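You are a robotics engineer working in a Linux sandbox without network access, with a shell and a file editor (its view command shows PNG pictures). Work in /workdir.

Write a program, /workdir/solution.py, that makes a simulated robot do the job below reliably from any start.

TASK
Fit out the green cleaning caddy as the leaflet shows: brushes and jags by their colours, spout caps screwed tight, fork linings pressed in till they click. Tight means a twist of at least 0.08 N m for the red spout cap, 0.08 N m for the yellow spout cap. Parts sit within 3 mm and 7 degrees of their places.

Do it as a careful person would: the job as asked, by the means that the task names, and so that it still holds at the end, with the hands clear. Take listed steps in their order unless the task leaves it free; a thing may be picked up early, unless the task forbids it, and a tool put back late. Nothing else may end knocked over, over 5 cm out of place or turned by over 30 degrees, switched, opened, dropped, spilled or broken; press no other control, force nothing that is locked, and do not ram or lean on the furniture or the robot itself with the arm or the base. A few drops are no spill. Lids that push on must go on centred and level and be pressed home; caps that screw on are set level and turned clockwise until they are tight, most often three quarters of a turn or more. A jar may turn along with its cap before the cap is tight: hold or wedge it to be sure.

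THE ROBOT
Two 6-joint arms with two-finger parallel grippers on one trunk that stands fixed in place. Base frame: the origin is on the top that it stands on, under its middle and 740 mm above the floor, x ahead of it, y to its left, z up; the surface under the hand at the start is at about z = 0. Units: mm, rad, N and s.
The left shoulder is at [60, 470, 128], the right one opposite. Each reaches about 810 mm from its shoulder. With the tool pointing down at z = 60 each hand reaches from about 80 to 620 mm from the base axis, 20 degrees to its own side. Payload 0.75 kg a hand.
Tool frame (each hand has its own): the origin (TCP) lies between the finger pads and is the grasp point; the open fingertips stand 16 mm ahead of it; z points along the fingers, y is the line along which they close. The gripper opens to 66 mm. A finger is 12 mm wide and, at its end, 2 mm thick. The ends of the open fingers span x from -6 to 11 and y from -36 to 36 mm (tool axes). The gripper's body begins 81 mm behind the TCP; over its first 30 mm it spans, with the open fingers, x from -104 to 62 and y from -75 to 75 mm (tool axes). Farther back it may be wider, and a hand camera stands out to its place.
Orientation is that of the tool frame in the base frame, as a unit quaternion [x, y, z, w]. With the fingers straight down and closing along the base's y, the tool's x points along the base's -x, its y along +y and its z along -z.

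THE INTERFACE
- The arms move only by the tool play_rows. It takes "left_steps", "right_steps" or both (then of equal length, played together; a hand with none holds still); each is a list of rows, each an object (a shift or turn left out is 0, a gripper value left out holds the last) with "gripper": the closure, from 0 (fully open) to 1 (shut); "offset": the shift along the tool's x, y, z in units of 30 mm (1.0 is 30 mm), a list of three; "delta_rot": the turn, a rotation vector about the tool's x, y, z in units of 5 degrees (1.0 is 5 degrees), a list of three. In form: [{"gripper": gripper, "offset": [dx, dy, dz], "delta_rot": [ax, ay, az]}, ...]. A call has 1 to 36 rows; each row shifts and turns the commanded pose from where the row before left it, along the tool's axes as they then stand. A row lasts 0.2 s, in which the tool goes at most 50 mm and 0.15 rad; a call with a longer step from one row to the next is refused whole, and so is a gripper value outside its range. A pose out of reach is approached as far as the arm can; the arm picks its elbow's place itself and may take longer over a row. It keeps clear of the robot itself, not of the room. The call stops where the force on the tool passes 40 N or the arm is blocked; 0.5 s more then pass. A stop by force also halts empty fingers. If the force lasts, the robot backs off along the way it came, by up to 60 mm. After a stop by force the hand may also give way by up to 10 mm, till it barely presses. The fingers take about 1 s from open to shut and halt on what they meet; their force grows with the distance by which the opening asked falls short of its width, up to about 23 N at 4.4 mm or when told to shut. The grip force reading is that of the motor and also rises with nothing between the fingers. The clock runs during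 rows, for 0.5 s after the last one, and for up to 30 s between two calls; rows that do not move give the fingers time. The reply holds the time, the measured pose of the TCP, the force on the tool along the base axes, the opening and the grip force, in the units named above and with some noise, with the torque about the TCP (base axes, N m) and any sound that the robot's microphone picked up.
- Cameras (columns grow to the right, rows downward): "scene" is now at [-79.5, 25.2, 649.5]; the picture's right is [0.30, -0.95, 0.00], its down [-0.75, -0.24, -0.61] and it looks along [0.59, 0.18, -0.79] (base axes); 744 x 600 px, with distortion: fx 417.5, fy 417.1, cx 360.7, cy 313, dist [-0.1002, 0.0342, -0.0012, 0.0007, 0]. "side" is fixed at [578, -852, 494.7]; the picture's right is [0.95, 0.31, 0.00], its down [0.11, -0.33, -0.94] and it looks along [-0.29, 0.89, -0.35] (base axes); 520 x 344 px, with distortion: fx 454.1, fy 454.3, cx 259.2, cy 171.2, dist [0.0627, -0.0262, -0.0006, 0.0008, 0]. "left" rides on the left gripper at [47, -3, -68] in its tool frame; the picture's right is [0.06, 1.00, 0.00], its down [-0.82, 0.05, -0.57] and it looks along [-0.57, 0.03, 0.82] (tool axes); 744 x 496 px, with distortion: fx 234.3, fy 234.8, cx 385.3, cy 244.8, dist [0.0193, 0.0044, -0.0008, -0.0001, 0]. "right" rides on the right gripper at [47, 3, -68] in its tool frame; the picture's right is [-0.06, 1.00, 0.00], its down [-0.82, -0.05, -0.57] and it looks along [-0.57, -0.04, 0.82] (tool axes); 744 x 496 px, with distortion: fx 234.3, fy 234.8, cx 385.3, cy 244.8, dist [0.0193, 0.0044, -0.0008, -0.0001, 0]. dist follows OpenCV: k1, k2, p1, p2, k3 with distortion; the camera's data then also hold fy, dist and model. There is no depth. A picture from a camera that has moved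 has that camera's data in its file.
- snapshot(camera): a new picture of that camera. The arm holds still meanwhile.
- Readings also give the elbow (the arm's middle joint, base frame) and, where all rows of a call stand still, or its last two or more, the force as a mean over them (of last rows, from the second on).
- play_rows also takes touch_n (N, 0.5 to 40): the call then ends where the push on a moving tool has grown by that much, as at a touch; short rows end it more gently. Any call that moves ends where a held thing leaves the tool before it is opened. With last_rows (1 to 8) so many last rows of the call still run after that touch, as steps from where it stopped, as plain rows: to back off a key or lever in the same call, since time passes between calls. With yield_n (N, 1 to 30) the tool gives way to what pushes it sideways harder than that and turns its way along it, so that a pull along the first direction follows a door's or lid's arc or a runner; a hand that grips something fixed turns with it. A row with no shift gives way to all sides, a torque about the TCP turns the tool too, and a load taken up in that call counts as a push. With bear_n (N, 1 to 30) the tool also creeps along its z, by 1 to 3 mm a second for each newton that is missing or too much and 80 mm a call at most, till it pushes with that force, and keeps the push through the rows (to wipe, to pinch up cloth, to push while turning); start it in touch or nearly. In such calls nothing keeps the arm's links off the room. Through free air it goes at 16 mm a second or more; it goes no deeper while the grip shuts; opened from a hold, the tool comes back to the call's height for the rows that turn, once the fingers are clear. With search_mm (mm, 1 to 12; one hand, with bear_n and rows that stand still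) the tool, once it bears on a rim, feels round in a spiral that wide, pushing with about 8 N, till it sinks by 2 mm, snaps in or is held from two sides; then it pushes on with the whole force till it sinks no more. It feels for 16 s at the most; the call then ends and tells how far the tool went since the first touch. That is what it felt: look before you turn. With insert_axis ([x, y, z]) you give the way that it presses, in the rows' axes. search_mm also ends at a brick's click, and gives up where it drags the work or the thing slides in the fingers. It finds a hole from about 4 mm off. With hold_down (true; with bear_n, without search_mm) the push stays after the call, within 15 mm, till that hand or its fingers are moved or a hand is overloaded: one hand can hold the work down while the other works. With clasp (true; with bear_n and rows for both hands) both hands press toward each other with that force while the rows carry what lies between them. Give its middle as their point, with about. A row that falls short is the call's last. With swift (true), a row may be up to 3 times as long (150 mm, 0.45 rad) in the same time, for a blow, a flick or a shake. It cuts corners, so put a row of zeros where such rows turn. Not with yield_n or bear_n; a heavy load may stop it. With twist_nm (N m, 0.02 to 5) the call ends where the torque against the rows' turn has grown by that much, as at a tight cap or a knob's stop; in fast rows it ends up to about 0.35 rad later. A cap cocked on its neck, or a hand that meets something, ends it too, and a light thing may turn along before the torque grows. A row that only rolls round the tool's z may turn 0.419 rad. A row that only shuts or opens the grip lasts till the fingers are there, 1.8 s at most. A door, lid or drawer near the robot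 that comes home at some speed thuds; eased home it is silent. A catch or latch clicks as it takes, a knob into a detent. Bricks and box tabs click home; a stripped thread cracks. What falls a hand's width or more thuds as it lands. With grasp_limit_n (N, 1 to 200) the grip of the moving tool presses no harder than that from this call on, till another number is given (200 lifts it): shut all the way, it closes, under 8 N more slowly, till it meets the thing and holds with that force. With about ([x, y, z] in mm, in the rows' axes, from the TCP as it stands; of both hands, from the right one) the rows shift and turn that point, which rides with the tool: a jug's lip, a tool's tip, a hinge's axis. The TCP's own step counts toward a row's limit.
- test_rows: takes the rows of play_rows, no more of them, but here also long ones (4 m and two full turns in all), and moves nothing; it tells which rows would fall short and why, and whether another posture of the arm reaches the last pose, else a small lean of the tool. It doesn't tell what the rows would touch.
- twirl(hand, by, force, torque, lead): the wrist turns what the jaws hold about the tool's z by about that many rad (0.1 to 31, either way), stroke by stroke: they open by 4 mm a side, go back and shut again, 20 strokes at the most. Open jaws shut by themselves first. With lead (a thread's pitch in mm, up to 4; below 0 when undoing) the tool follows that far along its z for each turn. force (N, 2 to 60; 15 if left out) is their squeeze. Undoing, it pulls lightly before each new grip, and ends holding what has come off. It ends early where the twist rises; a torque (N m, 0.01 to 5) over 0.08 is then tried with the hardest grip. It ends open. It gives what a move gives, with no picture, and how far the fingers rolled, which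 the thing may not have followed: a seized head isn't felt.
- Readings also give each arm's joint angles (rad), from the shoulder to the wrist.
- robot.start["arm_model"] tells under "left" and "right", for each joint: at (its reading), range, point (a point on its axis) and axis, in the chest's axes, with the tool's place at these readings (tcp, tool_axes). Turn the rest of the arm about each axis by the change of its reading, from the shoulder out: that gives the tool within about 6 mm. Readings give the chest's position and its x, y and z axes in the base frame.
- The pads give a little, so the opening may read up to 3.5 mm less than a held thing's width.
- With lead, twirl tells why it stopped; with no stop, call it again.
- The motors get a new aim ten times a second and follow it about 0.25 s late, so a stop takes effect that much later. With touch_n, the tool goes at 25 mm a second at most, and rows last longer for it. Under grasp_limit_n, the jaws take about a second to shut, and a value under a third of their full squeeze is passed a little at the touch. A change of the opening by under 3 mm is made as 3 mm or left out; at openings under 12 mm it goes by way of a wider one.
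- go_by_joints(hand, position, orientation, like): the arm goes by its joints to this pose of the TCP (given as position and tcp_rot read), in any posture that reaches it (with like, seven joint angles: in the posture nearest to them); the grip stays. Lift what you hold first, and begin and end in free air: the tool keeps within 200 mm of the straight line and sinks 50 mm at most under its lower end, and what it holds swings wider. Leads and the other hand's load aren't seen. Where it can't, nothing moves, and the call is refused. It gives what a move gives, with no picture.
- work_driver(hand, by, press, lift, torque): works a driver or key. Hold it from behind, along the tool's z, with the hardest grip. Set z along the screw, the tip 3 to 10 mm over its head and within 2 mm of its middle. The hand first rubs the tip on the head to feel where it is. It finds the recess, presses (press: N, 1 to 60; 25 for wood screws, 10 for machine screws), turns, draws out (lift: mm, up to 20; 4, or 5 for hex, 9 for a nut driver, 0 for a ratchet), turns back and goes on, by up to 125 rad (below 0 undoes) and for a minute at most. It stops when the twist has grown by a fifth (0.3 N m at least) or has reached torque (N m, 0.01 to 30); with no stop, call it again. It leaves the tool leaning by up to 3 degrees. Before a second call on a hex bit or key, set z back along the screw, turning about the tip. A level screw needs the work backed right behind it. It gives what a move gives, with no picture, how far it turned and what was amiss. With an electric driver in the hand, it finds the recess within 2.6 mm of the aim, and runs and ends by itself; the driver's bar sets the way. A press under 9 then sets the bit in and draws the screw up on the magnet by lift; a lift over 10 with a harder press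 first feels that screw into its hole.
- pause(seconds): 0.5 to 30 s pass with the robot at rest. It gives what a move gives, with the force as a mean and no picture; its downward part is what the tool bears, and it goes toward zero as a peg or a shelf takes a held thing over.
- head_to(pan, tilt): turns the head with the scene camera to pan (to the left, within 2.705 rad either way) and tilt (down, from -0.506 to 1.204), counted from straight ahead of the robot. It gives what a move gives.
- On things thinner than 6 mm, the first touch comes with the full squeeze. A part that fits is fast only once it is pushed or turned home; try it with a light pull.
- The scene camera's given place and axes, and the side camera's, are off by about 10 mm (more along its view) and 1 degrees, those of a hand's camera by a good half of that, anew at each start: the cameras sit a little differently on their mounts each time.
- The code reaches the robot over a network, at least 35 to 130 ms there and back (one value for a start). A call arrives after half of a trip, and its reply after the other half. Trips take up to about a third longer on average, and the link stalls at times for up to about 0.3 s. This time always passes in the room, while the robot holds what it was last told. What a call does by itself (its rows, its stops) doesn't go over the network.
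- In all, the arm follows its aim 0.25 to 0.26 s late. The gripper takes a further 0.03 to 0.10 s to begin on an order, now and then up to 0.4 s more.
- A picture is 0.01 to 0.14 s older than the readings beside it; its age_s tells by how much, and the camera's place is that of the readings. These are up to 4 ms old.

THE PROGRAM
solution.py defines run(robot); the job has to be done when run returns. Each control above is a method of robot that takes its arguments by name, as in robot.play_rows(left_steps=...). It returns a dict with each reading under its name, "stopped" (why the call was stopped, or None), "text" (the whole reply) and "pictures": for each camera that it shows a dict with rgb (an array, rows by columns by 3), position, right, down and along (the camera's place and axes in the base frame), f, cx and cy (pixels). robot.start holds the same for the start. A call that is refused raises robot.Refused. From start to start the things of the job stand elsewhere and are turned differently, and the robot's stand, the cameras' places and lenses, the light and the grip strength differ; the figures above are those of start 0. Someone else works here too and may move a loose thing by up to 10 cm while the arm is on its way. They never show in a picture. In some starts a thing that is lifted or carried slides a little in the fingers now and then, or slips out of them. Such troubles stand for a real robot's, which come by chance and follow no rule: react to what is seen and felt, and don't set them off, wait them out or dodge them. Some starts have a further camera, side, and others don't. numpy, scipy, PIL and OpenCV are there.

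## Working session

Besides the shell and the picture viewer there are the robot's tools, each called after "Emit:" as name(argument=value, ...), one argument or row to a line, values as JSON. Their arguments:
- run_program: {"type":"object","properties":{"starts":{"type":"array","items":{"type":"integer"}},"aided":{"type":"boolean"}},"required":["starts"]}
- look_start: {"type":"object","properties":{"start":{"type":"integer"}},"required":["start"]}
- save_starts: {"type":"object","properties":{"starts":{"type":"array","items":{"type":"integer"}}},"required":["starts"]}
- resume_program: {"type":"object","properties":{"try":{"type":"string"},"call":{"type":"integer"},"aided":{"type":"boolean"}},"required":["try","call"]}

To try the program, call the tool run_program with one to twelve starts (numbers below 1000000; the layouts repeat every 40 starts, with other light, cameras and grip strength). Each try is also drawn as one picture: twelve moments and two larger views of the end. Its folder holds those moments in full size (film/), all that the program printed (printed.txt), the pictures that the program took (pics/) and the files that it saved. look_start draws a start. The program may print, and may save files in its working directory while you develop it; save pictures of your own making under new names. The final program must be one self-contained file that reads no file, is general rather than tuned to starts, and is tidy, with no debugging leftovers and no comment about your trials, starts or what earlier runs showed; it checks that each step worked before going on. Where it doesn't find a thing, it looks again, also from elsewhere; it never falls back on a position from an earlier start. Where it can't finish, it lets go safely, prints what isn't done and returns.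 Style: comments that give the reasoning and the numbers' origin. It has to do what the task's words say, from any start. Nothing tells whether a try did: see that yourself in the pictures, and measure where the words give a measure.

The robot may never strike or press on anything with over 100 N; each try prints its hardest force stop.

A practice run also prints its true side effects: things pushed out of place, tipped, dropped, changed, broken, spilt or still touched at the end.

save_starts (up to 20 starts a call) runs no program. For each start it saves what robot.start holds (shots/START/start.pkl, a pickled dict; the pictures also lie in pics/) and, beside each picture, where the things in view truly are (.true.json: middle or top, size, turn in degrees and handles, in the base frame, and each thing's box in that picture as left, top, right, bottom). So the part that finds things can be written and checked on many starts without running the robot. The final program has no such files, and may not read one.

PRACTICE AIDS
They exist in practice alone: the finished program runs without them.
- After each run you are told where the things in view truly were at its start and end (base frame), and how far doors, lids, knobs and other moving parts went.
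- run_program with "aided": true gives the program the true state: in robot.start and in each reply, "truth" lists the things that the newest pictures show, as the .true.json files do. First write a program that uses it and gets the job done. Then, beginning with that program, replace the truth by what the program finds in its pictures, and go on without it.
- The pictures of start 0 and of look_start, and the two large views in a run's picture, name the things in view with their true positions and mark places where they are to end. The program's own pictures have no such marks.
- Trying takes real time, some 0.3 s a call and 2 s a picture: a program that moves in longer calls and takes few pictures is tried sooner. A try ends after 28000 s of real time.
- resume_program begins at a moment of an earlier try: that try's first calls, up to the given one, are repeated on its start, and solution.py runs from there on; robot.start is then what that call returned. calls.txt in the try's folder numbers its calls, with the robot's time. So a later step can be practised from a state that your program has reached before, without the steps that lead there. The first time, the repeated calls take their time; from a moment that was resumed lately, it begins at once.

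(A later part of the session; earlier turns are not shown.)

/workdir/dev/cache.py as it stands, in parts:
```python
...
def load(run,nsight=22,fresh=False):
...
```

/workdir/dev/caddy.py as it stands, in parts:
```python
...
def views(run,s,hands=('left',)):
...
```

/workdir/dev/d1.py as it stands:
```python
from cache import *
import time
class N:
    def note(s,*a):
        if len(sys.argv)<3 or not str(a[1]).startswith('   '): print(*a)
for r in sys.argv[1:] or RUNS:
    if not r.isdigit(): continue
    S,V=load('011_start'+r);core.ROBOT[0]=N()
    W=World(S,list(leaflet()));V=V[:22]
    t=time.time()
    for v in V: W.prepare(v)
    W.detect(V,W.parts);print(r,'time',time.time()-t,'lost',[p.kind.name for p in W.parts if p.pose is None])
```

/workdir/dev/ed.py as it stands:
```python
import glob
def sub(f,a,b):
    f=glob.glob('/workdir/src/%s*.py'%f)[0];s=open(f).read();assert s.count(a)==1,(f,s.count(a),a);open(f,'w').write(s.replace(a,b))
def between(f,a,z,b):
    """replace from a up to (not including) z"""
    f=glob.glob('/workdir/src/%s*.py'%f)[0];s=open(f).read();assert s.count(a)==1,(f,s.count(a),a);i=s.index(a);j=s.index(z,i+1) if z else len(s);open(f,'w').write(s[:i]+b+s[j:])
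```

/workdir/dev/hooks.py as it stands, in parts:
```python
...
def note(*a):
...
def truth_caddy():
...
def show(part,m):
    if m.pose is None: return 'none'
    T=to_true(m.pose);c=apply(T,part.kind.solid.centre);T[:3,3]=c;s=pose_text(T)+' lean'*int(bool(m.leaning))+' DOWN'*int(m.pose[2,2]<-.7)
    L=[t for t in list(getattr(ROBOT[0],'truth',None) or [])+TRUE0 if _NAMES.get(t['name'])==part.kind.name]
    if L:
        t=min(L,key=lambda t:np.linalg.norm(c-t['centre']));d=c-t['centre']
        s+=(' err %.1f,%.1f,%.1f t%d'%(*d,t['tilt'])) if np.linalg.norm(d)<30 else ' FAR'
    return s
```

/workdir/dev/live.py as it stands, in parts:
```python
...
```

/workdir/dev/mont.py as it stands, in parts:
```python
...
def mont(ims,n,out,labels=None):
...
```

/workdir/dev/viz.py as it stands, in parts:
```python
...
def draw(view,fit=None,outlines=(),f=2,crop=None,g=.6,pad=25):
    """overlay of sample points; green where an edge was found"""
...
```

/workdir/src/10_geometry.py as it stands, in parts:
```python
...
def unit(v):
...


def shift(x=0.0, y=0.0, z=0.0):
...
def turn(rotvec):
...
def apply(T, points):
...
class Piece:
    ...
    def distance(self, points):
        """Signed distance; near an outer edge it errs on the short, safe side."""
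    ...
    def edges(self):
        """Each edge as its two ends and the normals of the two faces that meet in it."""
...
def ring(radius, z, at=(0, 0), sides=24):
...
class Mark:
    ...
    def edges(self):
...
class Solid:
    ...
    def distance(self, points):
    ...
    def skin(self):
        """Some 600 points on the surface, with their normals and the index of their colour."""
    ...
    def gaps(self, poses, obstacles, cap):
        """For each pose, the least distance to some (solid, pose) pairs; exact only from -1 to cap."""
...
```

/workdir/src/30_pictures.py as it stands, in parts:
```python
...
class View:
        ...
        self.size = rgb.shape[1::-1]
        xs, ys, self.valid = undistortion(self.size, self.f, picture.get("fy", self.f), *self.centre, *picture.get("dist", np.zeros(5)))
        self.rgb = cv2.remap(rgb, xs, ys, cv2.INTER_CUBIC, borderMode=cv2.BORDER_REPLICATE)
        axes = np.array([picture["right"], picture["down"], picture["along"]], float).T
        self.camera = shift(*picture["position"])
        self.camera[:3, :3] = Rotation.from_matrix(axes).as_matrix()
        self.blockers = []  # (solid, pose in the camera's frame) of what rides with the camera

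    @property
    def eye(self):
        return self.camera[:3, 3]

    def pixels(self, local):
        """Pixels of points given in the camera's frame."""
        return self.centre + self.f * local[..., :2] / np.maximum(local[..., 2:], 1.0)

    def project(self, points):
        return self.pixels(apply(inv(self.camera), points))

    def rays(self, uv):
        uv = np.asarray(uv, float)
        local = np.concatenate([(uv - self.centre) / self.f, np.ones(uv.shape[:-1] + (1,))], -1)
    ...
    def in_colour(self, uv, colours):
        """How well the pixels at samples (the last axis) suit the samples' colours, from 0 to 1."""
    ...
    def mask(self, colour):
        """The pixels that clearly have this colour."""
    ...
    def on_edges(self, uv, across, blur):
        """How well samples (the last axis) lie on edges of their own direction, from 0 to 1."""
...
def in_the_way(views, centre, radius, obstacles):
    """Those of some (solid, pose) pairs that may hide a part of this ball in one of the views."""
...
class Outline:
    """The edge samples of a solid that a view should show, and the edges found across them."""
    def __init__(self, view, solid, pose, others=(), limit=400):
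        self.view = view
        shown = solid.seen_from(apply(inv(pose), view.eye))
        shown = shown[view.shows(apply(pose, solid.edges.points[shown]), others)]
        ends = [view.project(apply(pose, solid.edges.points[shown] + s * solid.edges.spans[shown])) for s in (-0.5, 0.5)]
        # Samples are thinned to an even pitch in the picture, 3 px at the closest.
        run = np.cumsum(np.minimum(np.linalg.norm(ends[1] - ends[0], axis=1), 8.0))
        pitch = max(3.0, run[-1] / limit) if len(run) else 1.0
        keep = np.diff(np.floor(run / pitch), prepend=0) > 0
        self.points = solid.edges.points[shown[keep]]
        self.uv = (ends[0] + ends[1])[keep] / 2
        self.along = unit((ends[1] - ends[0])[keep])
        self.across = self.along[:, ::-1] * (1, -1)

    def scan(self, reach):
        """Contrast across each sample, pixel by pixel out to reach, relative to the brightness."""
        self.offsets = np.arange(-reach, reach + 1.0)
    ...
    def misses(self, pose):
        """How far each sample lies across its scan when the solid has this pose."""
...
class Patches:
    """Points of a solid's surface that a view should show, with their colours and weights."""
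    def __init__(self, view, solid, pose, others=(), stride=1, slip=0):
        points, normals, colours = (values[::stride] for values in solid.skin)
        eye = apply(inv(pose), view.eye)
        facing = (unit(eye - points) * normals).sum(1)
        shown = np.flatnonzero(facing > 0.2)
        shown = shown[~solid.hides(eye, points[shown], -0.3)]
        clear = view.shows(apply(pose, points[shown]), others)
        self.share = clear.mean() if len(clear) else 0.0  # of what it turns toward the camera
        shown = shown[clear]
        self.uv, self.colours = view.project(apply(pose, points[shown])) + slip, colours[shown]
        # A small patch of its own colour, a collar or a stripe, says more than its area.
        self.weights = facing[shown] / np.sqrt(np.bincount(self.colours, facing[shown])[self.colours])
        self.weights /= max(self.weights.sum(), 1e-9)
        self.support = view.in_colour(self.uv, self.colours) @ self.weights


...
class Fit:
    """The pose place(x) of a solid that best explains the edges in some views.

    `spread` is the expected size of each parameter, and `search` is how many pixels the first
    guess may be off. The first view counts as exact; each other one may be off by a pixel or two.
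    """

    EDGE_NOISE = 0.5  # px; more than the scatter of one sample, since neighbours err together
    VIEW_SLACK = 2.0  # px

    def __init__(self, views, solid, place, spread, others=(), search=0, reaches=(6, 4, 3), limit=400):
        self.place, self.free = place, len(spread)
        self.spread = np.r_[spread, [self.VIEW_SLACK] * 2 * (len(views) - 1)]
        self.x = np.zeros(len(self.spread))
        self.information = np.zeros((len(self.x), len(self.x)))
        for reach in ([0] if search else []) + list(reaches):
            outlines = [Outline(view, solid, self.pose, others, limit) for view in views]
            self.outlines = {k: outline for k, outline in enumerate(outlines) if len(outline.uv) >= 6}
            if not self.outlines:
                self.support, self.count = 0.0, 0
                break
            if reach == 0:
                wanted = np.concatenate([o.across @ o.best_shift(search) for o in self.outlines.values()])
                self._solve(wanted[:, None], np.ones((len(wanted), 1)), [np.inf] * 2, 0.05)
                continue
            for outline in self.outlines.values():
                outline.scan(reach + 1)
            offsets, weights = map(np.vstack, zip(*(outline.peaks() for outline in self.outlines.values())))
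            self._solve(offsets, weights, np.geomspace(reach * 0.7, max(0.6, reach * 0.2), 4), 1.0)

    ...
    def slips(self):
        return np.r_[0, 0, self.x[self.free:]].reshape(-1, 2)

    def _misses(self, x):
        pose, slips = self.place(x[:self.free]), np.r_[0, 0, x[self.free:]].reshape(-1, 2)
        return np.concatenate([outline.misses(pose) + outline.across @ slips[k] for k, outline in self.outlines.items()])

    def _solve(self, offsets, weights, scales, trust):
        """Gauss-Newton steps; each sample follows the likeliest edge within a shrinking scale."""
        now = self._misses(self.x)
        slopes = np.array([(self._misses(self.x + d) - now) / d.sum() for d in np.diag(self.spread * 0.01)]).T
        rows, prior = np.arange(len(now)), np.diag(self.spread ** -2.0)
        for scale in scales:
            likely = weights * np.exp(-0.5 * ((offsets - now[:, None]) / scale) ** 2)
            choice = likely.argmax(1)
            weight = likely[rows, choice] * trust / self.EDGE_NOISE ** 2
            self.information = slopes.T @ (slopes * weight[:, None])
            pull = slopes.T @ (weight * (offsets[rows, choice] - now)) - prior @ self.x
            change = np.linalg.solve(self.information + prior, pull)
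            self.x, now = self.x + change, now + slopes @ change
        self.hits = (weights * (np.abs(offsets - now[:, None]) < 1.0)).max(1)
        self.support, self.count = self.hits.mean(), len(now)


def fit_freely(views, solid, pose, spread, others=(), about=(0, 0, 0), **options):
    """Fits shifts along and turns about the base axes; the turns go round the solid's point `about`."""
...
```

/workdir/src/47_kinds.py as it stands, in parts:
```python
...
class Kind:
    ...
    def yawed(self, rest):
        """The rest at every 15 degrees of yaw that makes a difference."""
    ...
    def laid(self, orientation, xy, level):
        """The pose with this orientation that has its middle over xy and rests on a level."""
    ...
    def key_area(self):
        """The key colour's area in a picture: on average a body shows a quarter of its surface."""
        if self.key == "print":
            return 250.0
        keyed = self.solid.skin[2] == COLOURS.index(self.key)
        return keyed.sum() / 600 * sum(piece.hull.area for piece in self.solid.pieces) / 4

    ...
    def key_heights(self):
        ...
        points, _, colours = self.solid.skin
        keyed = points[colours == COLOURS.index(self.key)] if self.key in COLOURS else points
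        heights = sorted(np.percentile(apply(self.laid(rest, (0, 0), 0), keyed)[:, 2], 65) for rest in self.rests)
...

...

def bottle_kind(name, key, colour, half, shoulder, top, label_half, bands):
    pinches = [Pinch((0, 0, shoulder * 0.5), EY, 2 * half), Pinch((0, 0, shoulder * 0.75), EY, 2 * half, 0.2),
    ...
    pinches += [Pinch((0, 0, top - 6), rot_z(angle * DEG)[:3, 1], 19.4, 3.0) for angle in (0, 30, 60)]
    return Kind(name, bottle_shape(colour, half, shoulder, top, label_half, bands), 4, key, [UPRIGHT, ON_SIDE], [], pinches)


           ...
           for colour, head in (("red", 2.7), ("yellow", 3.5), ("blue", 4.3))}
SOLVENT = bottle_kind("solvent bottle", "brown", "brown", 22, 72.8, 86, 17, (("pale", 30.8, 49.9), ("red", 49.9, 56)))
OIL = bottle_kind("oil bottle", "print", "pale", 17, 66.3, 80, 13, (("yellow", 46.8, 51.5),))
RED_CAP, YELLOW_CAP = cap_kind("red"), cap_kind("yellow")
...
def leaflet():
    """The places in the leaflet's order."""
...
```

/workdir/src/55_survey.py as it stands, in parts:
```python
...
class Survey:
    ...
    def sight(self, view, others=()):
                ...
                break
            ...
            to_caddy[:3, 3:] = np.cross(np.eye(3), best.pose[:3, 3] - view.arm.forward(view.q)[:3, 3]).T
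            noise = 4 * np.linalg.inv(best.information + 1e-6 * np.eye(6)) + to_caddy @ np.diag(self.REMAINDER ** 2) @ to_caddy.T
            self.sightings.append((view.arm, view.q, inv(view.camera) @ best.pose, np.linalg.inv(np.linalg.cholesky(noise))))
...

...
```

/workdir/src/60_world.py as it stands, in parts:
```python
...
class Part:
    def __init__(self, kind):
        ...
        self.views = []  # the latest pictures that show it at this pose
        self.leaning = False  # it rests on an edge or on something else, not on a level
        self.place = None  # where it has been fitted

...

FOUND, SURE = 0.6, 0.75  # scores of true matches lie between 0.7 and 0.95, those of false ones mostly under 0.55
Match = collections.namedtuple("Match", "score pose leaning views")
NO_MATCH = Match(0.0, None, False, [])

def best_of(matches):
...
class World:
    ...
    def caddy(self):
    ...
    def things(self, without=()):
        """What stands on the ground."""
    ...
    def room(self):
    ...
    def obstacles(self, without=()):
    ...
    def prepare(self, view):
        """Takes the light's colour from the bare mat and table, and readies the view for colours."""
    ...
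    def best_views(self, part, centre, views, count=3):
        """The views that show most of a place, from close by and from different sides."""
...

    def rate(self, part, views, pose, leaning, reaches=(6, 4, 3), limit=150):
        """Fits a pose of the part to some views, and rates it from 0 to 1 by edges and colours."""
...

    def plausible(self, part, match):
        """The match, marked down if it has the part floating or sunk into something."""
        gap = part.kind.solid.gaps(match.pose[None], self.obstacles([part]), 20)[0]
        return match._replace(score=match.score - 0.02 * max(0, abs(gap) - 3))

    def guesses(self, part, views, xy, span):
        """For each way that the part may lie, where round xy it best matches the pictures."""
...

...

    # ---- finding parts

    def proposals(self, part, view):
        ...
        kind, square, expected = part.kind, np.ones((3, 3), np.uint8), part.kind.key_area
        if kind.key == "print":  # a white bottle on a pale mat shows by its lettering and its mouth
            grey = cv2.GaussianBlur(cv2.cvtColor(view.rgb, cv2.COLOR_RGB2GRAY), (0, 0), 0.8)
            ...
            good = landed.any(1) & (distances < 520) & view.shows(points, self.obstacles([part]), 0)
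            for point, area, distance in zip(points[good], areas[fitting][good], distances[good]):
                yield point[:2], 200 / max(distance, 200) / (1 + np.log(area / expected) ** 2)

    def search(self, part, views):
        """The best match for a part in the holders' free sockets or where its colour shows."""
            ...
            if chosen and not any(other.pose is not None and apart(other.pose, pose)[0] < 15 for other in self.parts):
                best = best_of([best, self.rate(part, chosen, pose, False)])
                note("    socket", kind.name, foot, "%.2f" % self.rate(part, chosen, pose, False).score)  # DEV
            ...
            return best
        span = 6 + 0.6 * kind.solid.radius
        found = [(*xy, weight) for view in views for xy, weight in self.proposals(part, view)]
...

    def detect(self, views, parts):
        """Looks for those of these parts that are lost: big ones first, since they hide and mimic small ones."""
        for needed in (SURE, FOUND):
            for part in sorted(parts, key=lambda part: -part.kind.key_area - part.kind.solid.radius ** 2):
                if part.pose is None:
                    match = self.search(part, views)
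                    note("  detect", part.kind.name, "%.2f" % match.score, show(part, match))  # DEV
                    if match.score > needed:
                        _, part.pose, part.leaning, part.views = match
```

```bash
cd /workdir/dev && cat > d2.py <<'EOF'
from cache import *
S,V=load('011_start12');W=World(S,list(leaflet()));V=V[:22]
for v in V: W.prepare(v)
ims=[];L=[]
for kind,pose,lean in ((BRUSHES['blue'],S.caddy@shift(145,-84,18.3),0),(BRUSHES['yellow'],S.caddy@shift(145,140,18.3),0),(FORK,S.caddy@shift(135,305,14.3),0),(HANDLE,S.caddy@shift(*HANDLE_SOCKET),0)):
    part=Part(kind);vs=W.best_views(part,apply(pose,kind.solid.centre)+7*EZ,V)
    fit=fit_freely(vs,kind.solid,pose,(6,6,1.5,.012,.012,.2),W.obstacles(),kind.solid.centre,limit=150)
    for v,sl in zip(vs,fit.slips):
        p=Patches(v,kind.solid,fit.pose,W.obstacles(),2,sl)
        cs={COLOURS[c]:round(float(v.in_colour(p.uv[p.colours==c],p.colours[p.colours==c]).mean()),2) for c in set(p.colours)}
        print(kind.name,v.k,v.arm.hand,'%.0f'%np.linalg.norm(v.eye-pose[:3,3]),'%.2f'%fit.support,sl,cs)
        ims.append(draw(v,fit,f=330,crop='auto',pad=10));L.append(v.k)
mont(ims,3,'a',L)
EOF
python3 d2.py
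```

```text
blue brush 74 left 242 0.43 [0. 0.] {'copper': 0.87, 'blue': 0.63}
blue brush 30 right 286 0.43 [-0.55 -0.81] {'brass': 0.02, 'copper': 0.61, 'blue': 0.63}
blue brush 7 left 316 0.43 [-1.03 -1.89] {'brass': 0.19, 'copper': 0.73, 'blue': 0.79}
yellow brush 62 left 257 0.57 [0. 0.] {'copper': 0.87, 'yellow': 0.67}
yellow brush 71 left 339 0.57 [0.37 0.52] {'copper': 0.17, 'yellow': 0.13}
yellow brush 68 left 388 0.57 [-0.96 -1.54] {'brass': 0.4, 'copper': 0.49, 'yellow': 0.47}
fork 71 left 270 0.66 [0. 0.] {'black': 0.77}
fork 68 left 320 0.66 [3.34 2.61] {'black': 0.96}
fork 42 right 603 0.66 [-1.08  1.82] {'black': 0.81}
rod handle 45 right 252 0.74 [0. 0.] {'walnut': 0.63}
rod handle 39 right 285 0.74 [-2.49  2.1 ] {'walnut': 0.89}
```

View /workdir/pics/a.png

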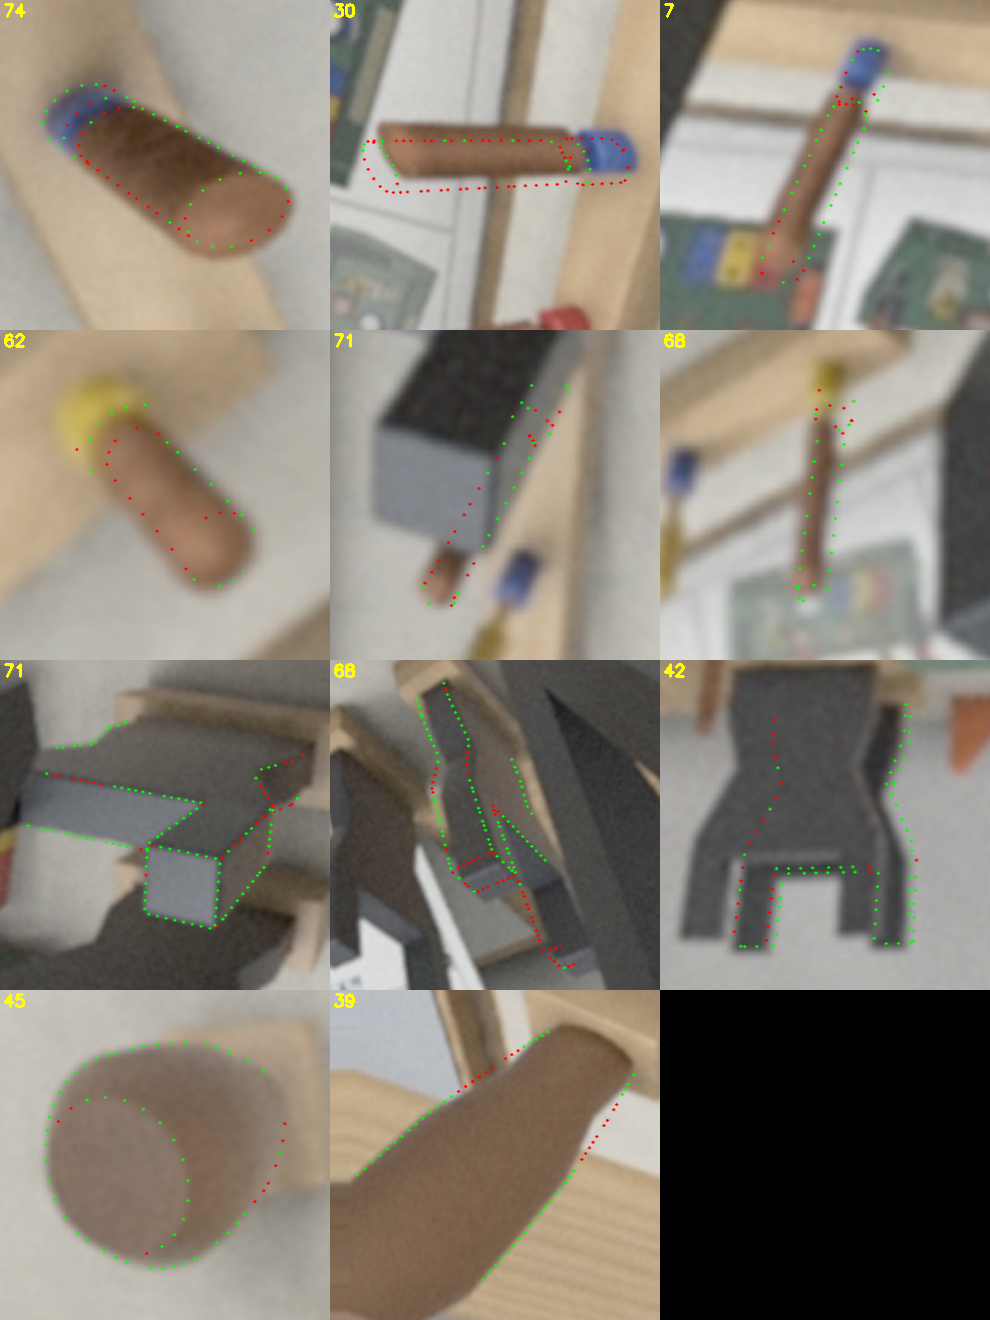

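```bash
cd /workdir && cat > /tmp/e.py <<'EOF'
import sys; sys.path.insert(0,'/workdir/dev')
from ed import *
sub('60','''FOUND, SURE = 0.6, 0.75  # scores of true matches lie between 0.7 and 0.95, those of false ones mostly under 0.55
''','''FOUND, SURE = 0.58, 0.7  # true matches score from 0.65 to 0.95, false ones mostly under 0.5
LEVEL, LOOSE, FREE = 0.012, 0.04, 0.25  # how far a part may lean (rad): on a level, in a socket, over an edge
''')
sub('60','self.leaning = False  # it rests on an edge or on something else, not on a level','self.lean = LEVEL')
sub('60','"score pose leaning views")\nNO_MATCH = Match(0.0, None, False, [])','"score pose lean views")\nNO_MATCH = Match(0.0, None, LEVEL, [])')
between('60','    def rate(self','    def plausible','''    def rate(self, part, views, pose, lean, reaches=(6, 4, 3), limit=150):
        """Fits a pose of the part to some views, and rates it from 0 to 1 by edges and colours."""
        kind, solid = part.kind, part.kind.solid
        others = in_the_way(views, apply(pose, solid.centre), solid.radius + 10, self.obstacles([part]))
        spread = (6, 6, 6 if lean == FREE else 2, lean, lean, 0.2)
        fit = fit_freely(views, solid, pose, spread, others, solid.centre, reaches=reaches, limit=limit)
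        patches = [Patches(view, solid, fit.pose, others, 2, slip) for view, slip in zip(views, fit.slips)]
        colour = sum(p.support * p.share for p in patches) / max(sum(p.share for p in patches), 0.4)
        keyed = np.concatenate([p.suits[p.colours == COLOURS.index(kind.key)] for p in patches])
        doubt = max(0, 0.4 - keyed.mean()) if len(keyed) else 0.1  # brushes, for one, differ by their collars alone
        return Match((fit.support + colour) / 2 - 0.6 * doubt - 0.1 * lean, fit.pose, lean, views)

''')
sub('30','''        self.support = view.in_colour(self.uv, self.colours) @ self.weights''','''        self.suits = view.in_colour(self.uv, self.colours)
        self.support = self.suits @ self.weights''')
between('60','    def guesses(self','    # ---- finding parts','''    def resting_poses(self, kind, xy):
        """The ways that a part may lie at a place: on the level there, or tipped over an edge nearby."""
        rim = ring(0.8 * kind.solid.radius, 0, sides=12)
        levels = np.maximum(0, self.level(np.r_[[xy], xy + rim[:, :2]]))
        downhill = (levels.mean() - levels[1:]) @ rim
        for orientation in (orientation for rest in kind.rests for orientation in kind.yawed(rest)):
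            yield kind.laid(orientation, xy, levels[0]), LEVEL
            if 3 < np.ptp(levels) < 20 and np.linalg.norm(downhill) > 1:
                tipped = turn(np.cross(EZ, unit(downhill)) * min(0.33, np.ptp(levels) / kind.solid.radius)) @ orientation
                yield kind.laid(tipped, xy, levels.min()), FREE

    def guesses(self, part, views, xy, span):
        """For each way that the part may lie, where round xy it best matches the pictures."""
        solid, level = part.kind.solid, max(0, self.level(np.array([xy]))[0])
        others = in_the_way(views, (*xy, level), 2 * solid.radius, self.things([part]) + self.room())
        mm_per_px = np.linalg.norm(views[0].eye - (*xy, level)) / views[0].f
        blur = max(1.5, 0.05 * solid.radius / mm_per_px)  # half a step of yaw moves an edge about that far
        steps = np.arange(-span, span + 1e-6, blur * mm_per_px)
        offsets = np.array([(x, y, 0) for x in steps for y in steps])
        for pose, lean in self.resting_poses(part.kind, xy):
            middle, scores, shares = apply(pose, solid.centre), 0, 0
            for view in views:
                outline, patches = Outline(view, solid, pose, others, 50), Patches(view, solid, pose, others, 5)
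                if patches.share > 0.15 and len(outline.uv) >= 6:
                    moves = (view.project(middle + offsets) - view.project(middle))[:, None]
                    scores += patches.share * (view.on_edges(outline.uv + moves, outline.across, blur).mean(1) +
                                               view.in_colour(patches.uv + moves, patches.colours) @ patches.weights) / 2
                    shares += patches.share
            if shares:
                yield scores.max() / max(shares, 0.4), shift(*offsets[scores.argmax()]) @ pose, lean, blur

    def locate(self, part, views, xy, span):
        """The best match for the part round xy, however it lies."""
        guesses = sorted(self.guesses(part, views[:2], xy, span), key=lambda guess: -guess[0])[:5]
        if not guesses or guesses[0][0] < 0.35:
            return NO_MATCH
        reaches = np.geomspace(max(6, 2.5 * guesses[0][3]), 3, 4).round().astype(int)
        matches = [self.rate(part, views, pose, lean, reaches, 80) for _, pose, lean, _ in guesses]
        best = best_of(matches)
        starts = [best.pose]
        if 0.45 < best.score < SURE:
            middle = shift(*apply(best.pose, part.kind.solid.centre))
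            starts += [middle @ turn(sign * 0.25 * axis) @ inv(middle) @ best.pose for axis in (EX, EY) for sign in (1, -1)]
        matches += [self.rate(part, views, pose, FREE, reaches + 1, 80) for pose in starts]
        return best_of(self.plausible(part, match) for match in matches)

''')
sub('60','''        gap = part.kind.solid.gaps(match.pose[None], self.obstacles([part]), 20)[0]
        return match._replace(score=match.score - 0.02 * max(0, abs(gap) - 3))''','''        gap = part.kind.solid.gaps(match.pose[None], self.obstacles([part]), 20)[0]
        upside_down = match.pose[2, 2] < -0.7  # rare, and from afar a block looks the same both ways
        return match._replace(score=match.score - 0.02 * max(0, abs(gap) - 4) - 0.03 * upside_down)''')
sub('60','if kind.key == "print":  #','if kind.key == "pale":  #')
sub('47','if self.key == "print":\n            return 250.0','if self.key == "pale":\n            return 250.0')
sub('47','keyed = points[colours == COLOURS.index(self.key)] if self.key in COLOURS else points','keyed = points[colours == COLOURS.index(self.key)]')
sub('47','def bottle_kind(name, key, colour,','def bottle_kind(name, colour,')
sub('47','label_half, bands), 4, key,','label_half, bands), 4, colour,')
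sub('47','"solvent bottle", "brown", "brown",','"solvent bottle", "brown",')
sub('47','"oil bottle", "print", "pale",','"oil bottle", "pale",')
sub('60','''            for point, area, distance in zip(points[good], areas[fitting][good], distances[good]):
                yield point[:2], 200 / max(distance, 200) / (1 + np.log(area / expected) ** 2)''','''            weights = 200 / np.maximum(distances, 200) / (1 + np.log(areas[fitting] / expected) ** 2)
            weights[points[:, 2] - height > MAT + 3] *= 0.05  # parts seldom lie on the fixtures
            yield from zip(points[good, :2], weights[good])''')
between('60','                best = best_of([best, self.rate(part, chosen, pose, False)])','        span = 6','''                best = best_of([best, self.rate(part, chosen, pose, LOOSE, (8, 6, 4, 3))])
        if best.score > FOUND:
            return best
''')
between('60','    def detect(self',None,'''    def detect(self, views, parts):
        """Looks for those of these parts that are lost: the plainest first, since they hide and mimic others."""
        for part in 2 * sorted(parts, key=lambda part: (not part.kind.sockets, part.kind.key == "pale", -part.kind.solid.radius)):
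            if part.pose is None:
                match = self.search(part, views)
                note("  detect", part.kind.name, "%.2f" % match.score, show(part, match))  # DEV
                if match.score > FOUND:
                    _, part.pose, part.lean, part.views = match
''')
EOF
python3 /tmp/e.py; sed -i "s/' lean'\*int(bool(m.leaning))/' lean'*int(m.lean>.1)/" dev/hooks.py; cd dev; (python3 d1.py 12 38 30 17 > /tmp/o1 2>&1 & python3 d1.py 27 16 13 3 > /tmp/o2 2>&1; wait); cat /tmp/o1 /tmp/o2 | sed 's/^ *[0-9]* *detect//' | awk '/time|Error|File/ || /FAR|lean|DOWN|none/ || / 0\.[0-6][0-9] \(/' | cut -c1-150
```

```text
 yellow brush 0.67 (454.0,380.3,56.9 t0.2 a-58 y-8.9) err -1.0,0.3,0.9 t0
 fork lining 0.72 (378.8,630.3,24.0 t79.0 a1 y2.0) lean err 8.8,0.3,-10.0 t0
 patch tin 0.79 (169.6,12.7,17.7 t15.9 a176 y4.0) lean err -2.4,-1.3,-3.3 t16
 oil bottle 0.76 (536.6,390.9,18.1 t78.4 a-90 y-90.0) lean FAR
12 time 11.330445289611816 lost []
 red brush 0.69 (454.9,262.2,57.0 t0.3 a-57 y29.5) err -0.1,0.2,1.0 t0
 blue brush 0.53 (453.2,210.5,67.6 t2.0 a102 y-43.6) err -1.8,4.5,11.6 t0
 solvent bottle 0.71 (587.4,78.7,22.3 t87.5 a56 y56.5) lean err 1.4,1.7,-2.7 t87
 fork lining 0.83 (512.8,689.6,20.0 t81.2 a66 y-88.0) lean FAR
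 blue brush 0.53 (453.2,210.5,67.6 t2.0 a102 y-43.6) err -1.8,4.5,11.6 t0
38 time 13.096269607543945 lost ['blue brush']
 patch tin 0.90 (179.5,97.8,20.1 t22.2 a-179 y-11.0) lean err -1.5,-0.2,-2.9 t22
30 time 7.7378785610198975 lost []
 yellow brush 0.69 (455.8,331.3,56.0 t2.2 a178 y10.2) err 0.8,1.3,-0.0 t0
 fork lining 0.78 (510.0,601.2,20.8 t72.2 a-149 y-92.0) lean err -2.0,1.2,-2.2 t72
 patch tin 0.86 (544.4,-63.0,11.4 t2.7 a-50 y-12.1) lean err 0.4,6.0,-3.6 t0
 brass guide 0.55 (225.2,-182.8,25.0 t1.5 a132 y3.8) lean err 0.2,-0.8,-2.0 t0
 oil bottle 0.80 (550.4,117.0,25.0 t70.8 a-3 y-6.8) lean FAR
 brass guide 0.55 (225.2,-182.8,25.0 t1.5 a132 y3.8) lean err 0.2,-0.8,-2.0 t0
17 time 11.234479427337646 lost ['brass guide']
 red brush 0.69 (454.8,161.9,57.6 t0.5 a5 y-15.1) err -0.2,-0.1,1.6 t0
 tip block 0.93 (166.0,230.1,24.7 t11.5 a-177 y-11.4) lean err -1.0,1.1,-2.3 t11
 patch tin 0.80 (187.9,-124.9,19.8 t31.1 a-176 y10.4) lean err 0.9,1.1,-5.2 t30
 brass guide 0.58 (409.5,-134.4,19.9 t89.6 a119 y119.3) lean FAR
27 time 12.545304775238037 lost []
 fork 0.69 (442.5,493.2,80.4 t1.0 a-99 y-0.5) err -2.5,-1.8,-4.6 t0
 patch tin 0.87 (183.8,-118.7,18.7 t24.2 a-179 y4.7) lean err 0.8,0.3,-4.3 t24
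16 time 8.153067827224731 lost []
 blue brush 0.47 (451.5,46.7,65.0 t4.1 a-99 y54.1) err -3.5,-9.3,9.0 t0
 blue brush 0.47 (451.5,46.7,65.0 t4.1 a-99 y54.1) err -3.5,-9.3,9.0 t0
13 time 12.421740293502808 lost ['blue brush']
 patch tin 0.91 (209.6,-111.3,24.4 t0.8 a152 y4.1) lean err -1.4,-2.3,-2.6 t0
 oil bottle 0.66 (541.8,287.7,22.5 t74.2 a3 y2.3) lean FAR
3 time 12.682432651519775 lost []
```

```bash
cd /workdir/dev && cat > d3.py <<'EOF'
from cache import *
ims=[];L=[]
def pic(W,part,m,tag):
    for v in (list(m.views)+[None]*3)[:3]:
        if v is None: ims.append(np.zeros((260,260,3),np.uint8));L.append('');continue
        o=Outline(v,part.kind.solid,m.pose,W.obstacles([part]),150)
        c=v.project(apply(m.pose,part.kind.solid.centre));r=1.5*part.kind.solid.radius*v.f/np.linalg.norm(v.eye-m.pose[:3,3])+8
        ims.append(draw(v,None,[o],f=260,crop=(c[0]-r,c[1]-r,c[0]+r,c[1]+r)));L.append('%s %d%s %.2f'%(tag,v.k,v.arm.hand[0],m.score))
for a in sys.argv[1:]:
    r,*names=a.split(':')
    S,V=load('011_start'+r);W=World(S,list(leaflet()));V=V[:22]
    for v in V: W.prepare(v)
    got={};search=W.search
    def spy(p,vs):
        got[p]=search(p,vs);return got[p]
    W.search=spy;W.detect(V,W.parts)
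    for p in W.parts:
        if any(n in p.kind.name for n in names): pic(W,p,got[p],r)
mont(ims,6,'a',L)
EOF
python3 d3.py 12:oil:lining "38:blue brush:lining" 17:oil:guide "13:blue brush" 3:oil
```

```text
(no output)
```

View /workdir/pics/a.png

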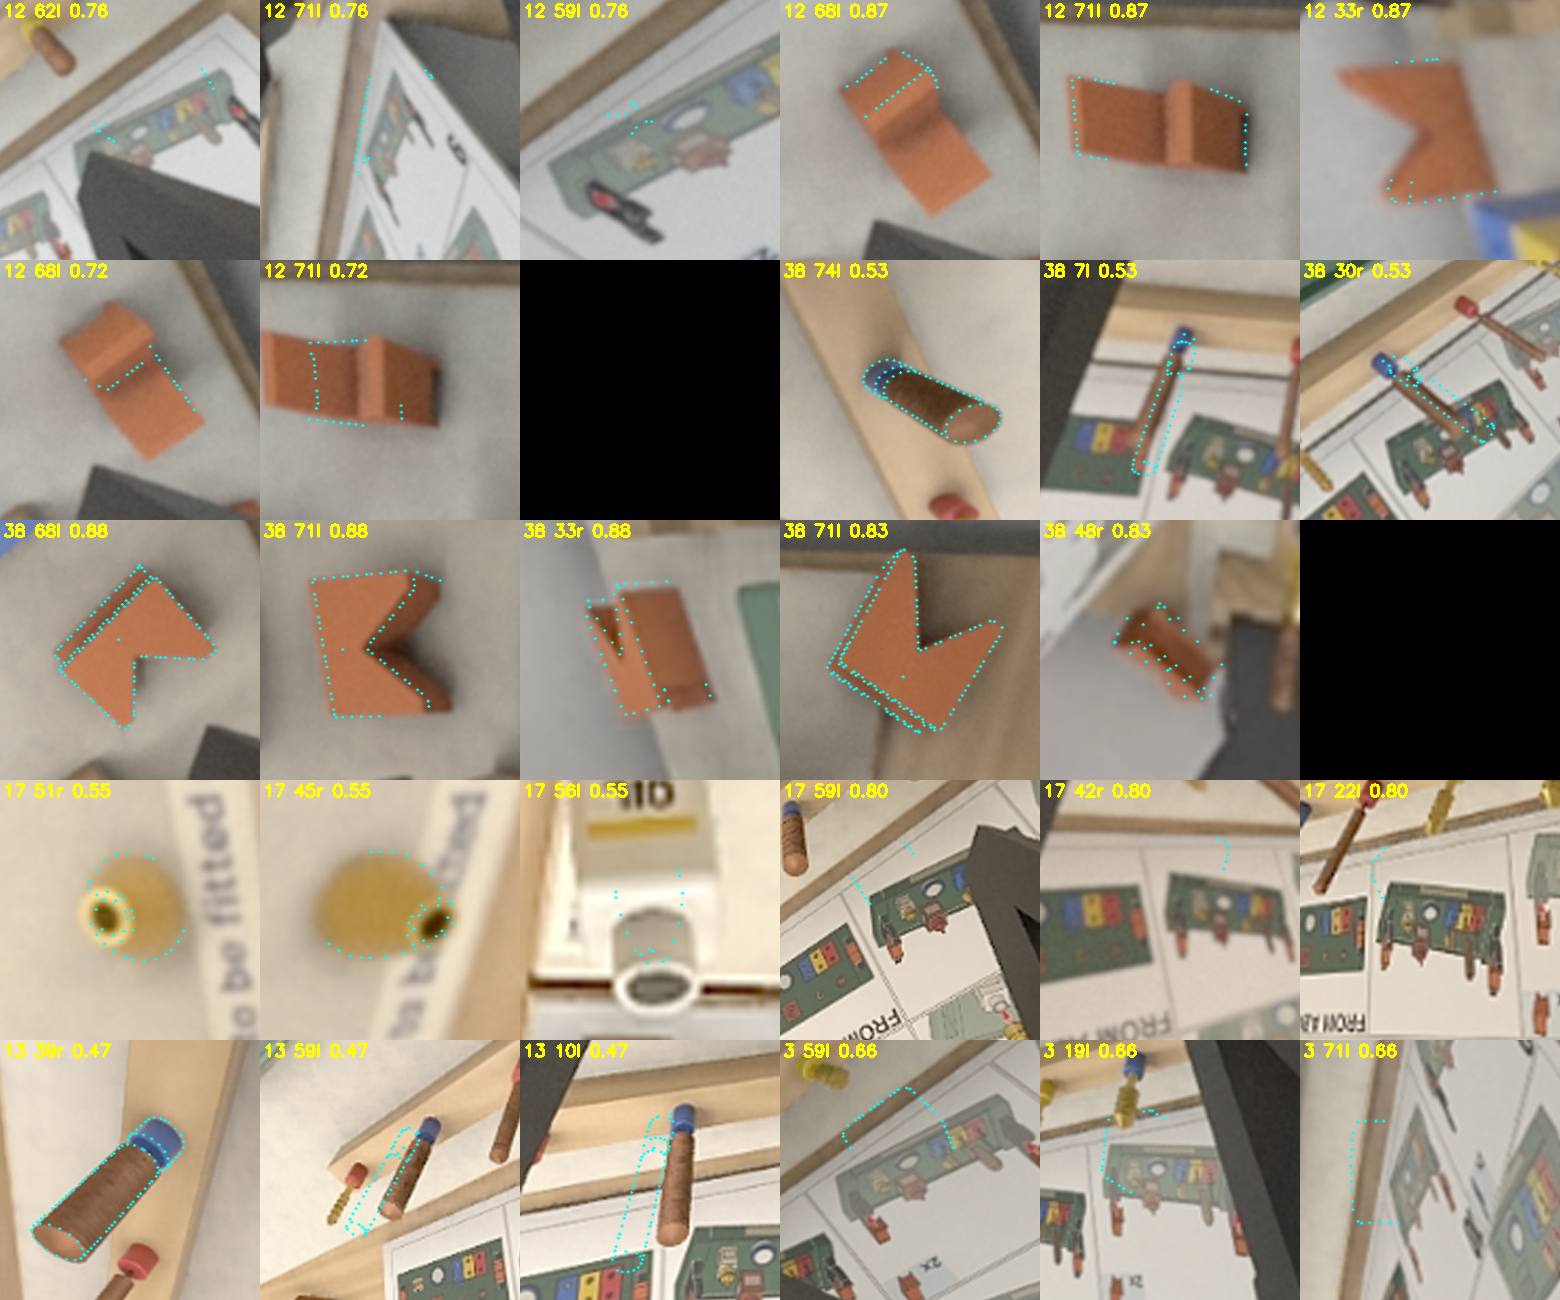

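```bash
cd /workdir && cat > /tmp/e.py <<'EOF'
import sys; sys.path.insert(0,'/workdir/dev')
from ed import *
sub('30','''        self.across = self.along[:, ::-1] * (1, -1)
''','''        self.across = self.along[:, ::-1] * (1, -1)
        outward = unit(solid.edges.face1 + solid.edges.face2)[shown[keep]]
        self.swelling = ((view.project(apply(pose, self.points + outward)) - self.uv) * self.across).sum(1)  # px per mm
''')
sub('30','''The first view counts as exact; each other one may be off by a pixel or two.
''','''The first view counts as exact; each other one may be off by a pixel or two.
    The solid may also look a little stouter or slimmer than it is drawn here.
''')
sub('30','''    VIEW_SLACK = 2.0  # px
''','''    VIEW_SLACK = 2.0  # px
    SIZE_SLACK = 0.2  # mm
''')
sub('30','self.spread = np.r_[spread, [self.VIEW_SLACK]','self.spread = np.r_[spread, self.SIZE_SLACK, [self.VIEW_SLACK]')
sub('30','return np.r_[0, 0, self.x[self.free:]].reshape(-1, 2)','return np.r_[0, 0, self.x[self.free + 1:]].reshape(-1, 2)')
between('30','        pose, slips = self.place(x[:self.free])','    def _solve','''        pose, swell, slips = self.place(x[:self.free]), x[self.free], np.r_[0, 0, x[self.free + 1:]].reshape(-1, 2)
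        return np.concatenate([outline.misses(pose) + outline.swelling * swell + outline.across @ slips[k]
                               for k, outline in self.outlines.items()])

''')
sub('30','''    @property
    def slips(self):''','''    @property
    def covariance(self):
        return np.linalg.inv(self.information + np.diag(self.spread ** -2.0))[:self.free, :self.free]

    @property
    def slips(self):''')
sub('55','4 * np.linalg.inv(best.information + 1e-6 * np.eye(6))','4 * best.covariance')
between('60','        gap = part.kind.solid.gaps(match','        upside_down','''        points = apply(match.pose, part.kind.solid.skin[0][::3])
        gaps = np.min([solid.distance(apply(inv(pose), points)) for solid, pose in self.obstacles([part])], axis=0)
        loose = np.array([solid.distance(apply(inv(pose), points)) for solid, pose in self.things([part]) + self.room()]).min(0)
''')
sub('60','0.02 * max(0, abs(gap) - 4) - 0.03 * upside_down','0.02 * max(0, abs(gaps.min()) - 5) - 2 * np.mean(loose < -1.5) - 0.03 * upside_down')
EOF
python3 /tmp/e.py; cd dev; cat > d1s.sh <<'EOF'
(python3 d1.py 12 38 30 17 > /tmp/o1 2>&1 & python3 d1.py 27 16 13 3 > /tmp/o2 2>&1; wait); cat /tmp/o1 /tmp/o2 | sed 's/^ *[0-9]* *detect//' | awk '/time|Error|File/ || /FAR|lean|DOWN|none/ || / 0\.[0-6][0-9] \(/' | cut -c1-150
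EOF
sed -i "s/S,V=load('011_start'+r);core.ROBOT/S,V=load('011_start'+r,fresh='F' in os.environ);core.ROBOT/" d1.py; F=1 sh d1s.sh
```

```text
 patch tin 0.86 (172.2,14.0,20.1 t16.3 a178 y3.4) lean err 0.2,-0.0,-0.9 t16
 brass guide 0.72 (200.3,-66.1,26.3 t3.5 a149 y-14.6) lean err 0.3,0.9,-0.7 t0
 oil bottle 0.76 (545.1,307.3,17.1 t89.9 a-71 y-71.3) FAR
12 time 8.536818265914917 lost []
 red brush 0.69 (454.8,262.1,56.7 t0.3 a-16 y-3.9) err -0.2,0.1,0.7 t0
 fork lining 0.84 (512.4,689.9,21.3 t81.3 a66 y-88.5) lean FAR
38 time 10.358874797821045 lost []
 patch tin 0.88 (180.0,97.8,20.7 t21.8 a-179 y-4.7) lean err -1.0,-0.2,-2.3 t22
30 time 7.816962718963623 lost []
 red brush 0.69 (455.5,162.5,56.5 t0.4 a146 y-1.4) err 0.5,0.5,0.5 t0
 fork lining 0.79 (510.3,601.4,21.5 t72.3 a-149 y-92.1) lean err -1.7,1.4,-1.5 t72
 brass guide 0.56 (224.7,-182.4,26.3 t0.7 a-126 y3.2) err -0.3,-0.4,-0.7 t0
 brass guide 0.70 (225.6,-182.1,23.9 t2.1 a141 y2.0) lean err 0.6,-0.1,-3.1 t0
17 time 12.55637001991272 lost []
 tip block 0.92 (166.3,229.2,26.1 t11.4 a-178 y-11.2) lean err -0.7,0.2,-0.9 t11
 patch tin 0.85 (187.6,-125.5,21.8 t30.8 a-177 y3.4) lean err 0.6,0.5,-3.2 t30
 brass guide 0.35 (491.8,7.6,24.5 t6.1 a32 y10.2) lean err 0.8,0.6,-2.5 t0
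 oil bottle 0.85 (432.7,-1.5,53.1 t0.2 a-91 y40.7) lean err -2.3,-0.5,1.1 t0
 brass guide 0.81 (490.1,6.9,25.2 t8.1 a-59 y-6.4) lean err -0.9,-0.1,-1.8 t0
27 time 11.028714656829834 lost []
 tip block 0.93 (276.8,468.2,30.4 t0.5 a-85 y166.8) lean err -0.2,0.2,-1.6 t0
 patch tin 0.90 (184.0,-118.9,20.1 t24.0 a-179 y13.2) lean err 1.0,0.1,-2.9 t24
16 time 7.59166955947876 lost []
13 time 8.564851999282837 lost []
 oil bottle 0.58 (535.9,274.5,21.2 t73.5 a-78 y-74.9) lean FAR
 oil bottle 0.58 (535.9,274.5,21.2 t73.5 a-78 y-74.9) lean FAR
3 time 18.075901985168457 lost ['oil bottle']
```

```bash
cd /workdir && python3 - <<'EOF'
import sys; sys.path.insert(0,'/workdir/dev')
from ed import *
sub('60','''        return Match((fit.support + colour) / 2 - 0.6 * doubt''','''        doubt += max(0, 0.5 - max(p.share for p in patches))
        return Match((fit.support + colour) / 2 - 0.6 * doubt''')
EOF
cd dev; python3 d1.py 12 | grep oil | cut -c1-150;  python3 d1.py 3 | grep oil | cut -c1-150
cat > d4.py <<'EOF'
from cache import *
ims=[];L=[]
for r,c in (('12',(169,-114,40)),('3',(566,-51,17))):
    S,V=load('011_start'+r);W=World(S,list(leaflet()));V=V[:22]
    for v in V: W.prepare(v)
    p=Part(OIL);c=apply(S.caddy@inv(core.truth_caddy()),c)
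    for v in (W.best_views(p,c,V,4)+[V[0]]*4)[:4]:
        u=v.project(c);x,y=np.clip(u.astype(int),(90,90),(654,406))
        grey = cv2.GaussianBlur(cv2.cvtColor(v.rgb, cv2.COLOR_RGB2GRAY), (0, 0), 0.8)
        around = cv2.morphologyEx(grey, cv2.MORPH_CLOSE, np.ones((13, 13), np.uint8))
        pale = cv2.blur(v.mask("pale") * 100, (5, 5)) > 55
        m=(pale & (grey < 0.72 * around));im=v.rgb.copy();i2=im.copy();i2[m]=(255,0,255);i2[v.mask('yellow')>0]=(0,255,0)
        for i in (im,i2): ims.append(cv2.resize(i[y-90:y+90,x-90:x+90],None,fx=1.8,fy=1.8));L.append(v.k)
mont(ims,4,'a',L)
EOF
python3 d4.py
```

```text
   10     try oil bottle [523.02 279.45] w8.3 n3 0.53 (545.1,307.3,17.1 t89.9 a-71 y-71.3) FAR
   11     try oil bottle [476.79  63.3 ] w6.7 n3 0.52 (465.0,43.7,24.8 t88.4 a3 y3.0) FAR
   12     try oil bottle [515.2  196.89] w6.2 n3 0.50 (531.5,227.8,18.1 t90.0 a55 y55.6) FAR
   12     try oil bottle [ 160.8  -125.27] w5.4 n3 0.66 (169.5,-113.9,40.4 t0.2 a-91 y22.0) err 0.5,0.1,0.4 t0
   13     try oil bottle [520.55 365.47] w5.1 n3 0.61 (536.2,388.8,17.9 t83.2 a-89 y-89.7) lean FAR
   13   detect oil bottle 0.66 (169.5,-113.9,40.4 t0.2 a-91 y22.0) err 0.5,0.1,0.4 t0
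   11     try oil bottle [517.9  277.06] w11.8 n3 0.62 (536.7,276.4,17.9 t73.5 a-79 y-71.8) lean FAR
   12     try oil bottle [473.4   64.26] w10.4 n3 0.50 (471.0,54.2,20.6 t90.0 a0 y0.5) lean FAR
   13     try oil bottle [423.51 119.98] w7.7 n3 0.55 (405.1,128.8,30.7 t89.3 a89 y89.7) lean FAR
   13     try oil bottle [422.53 246.47] w7.5 n3 0.52 (415.3,249.9,31.1 t89.9 a-90 y-90.4) FAR
   14     try oil bottle [437.92 319.58] w7.2 n3 0.55 (404.7,282.9,28.4 t89.9 a89 y90.0) FAR
   14   detect oil bottle 0.62 (536.7,276.4,17.9 t73.5 a-79 y-71.8) lean FAR
```

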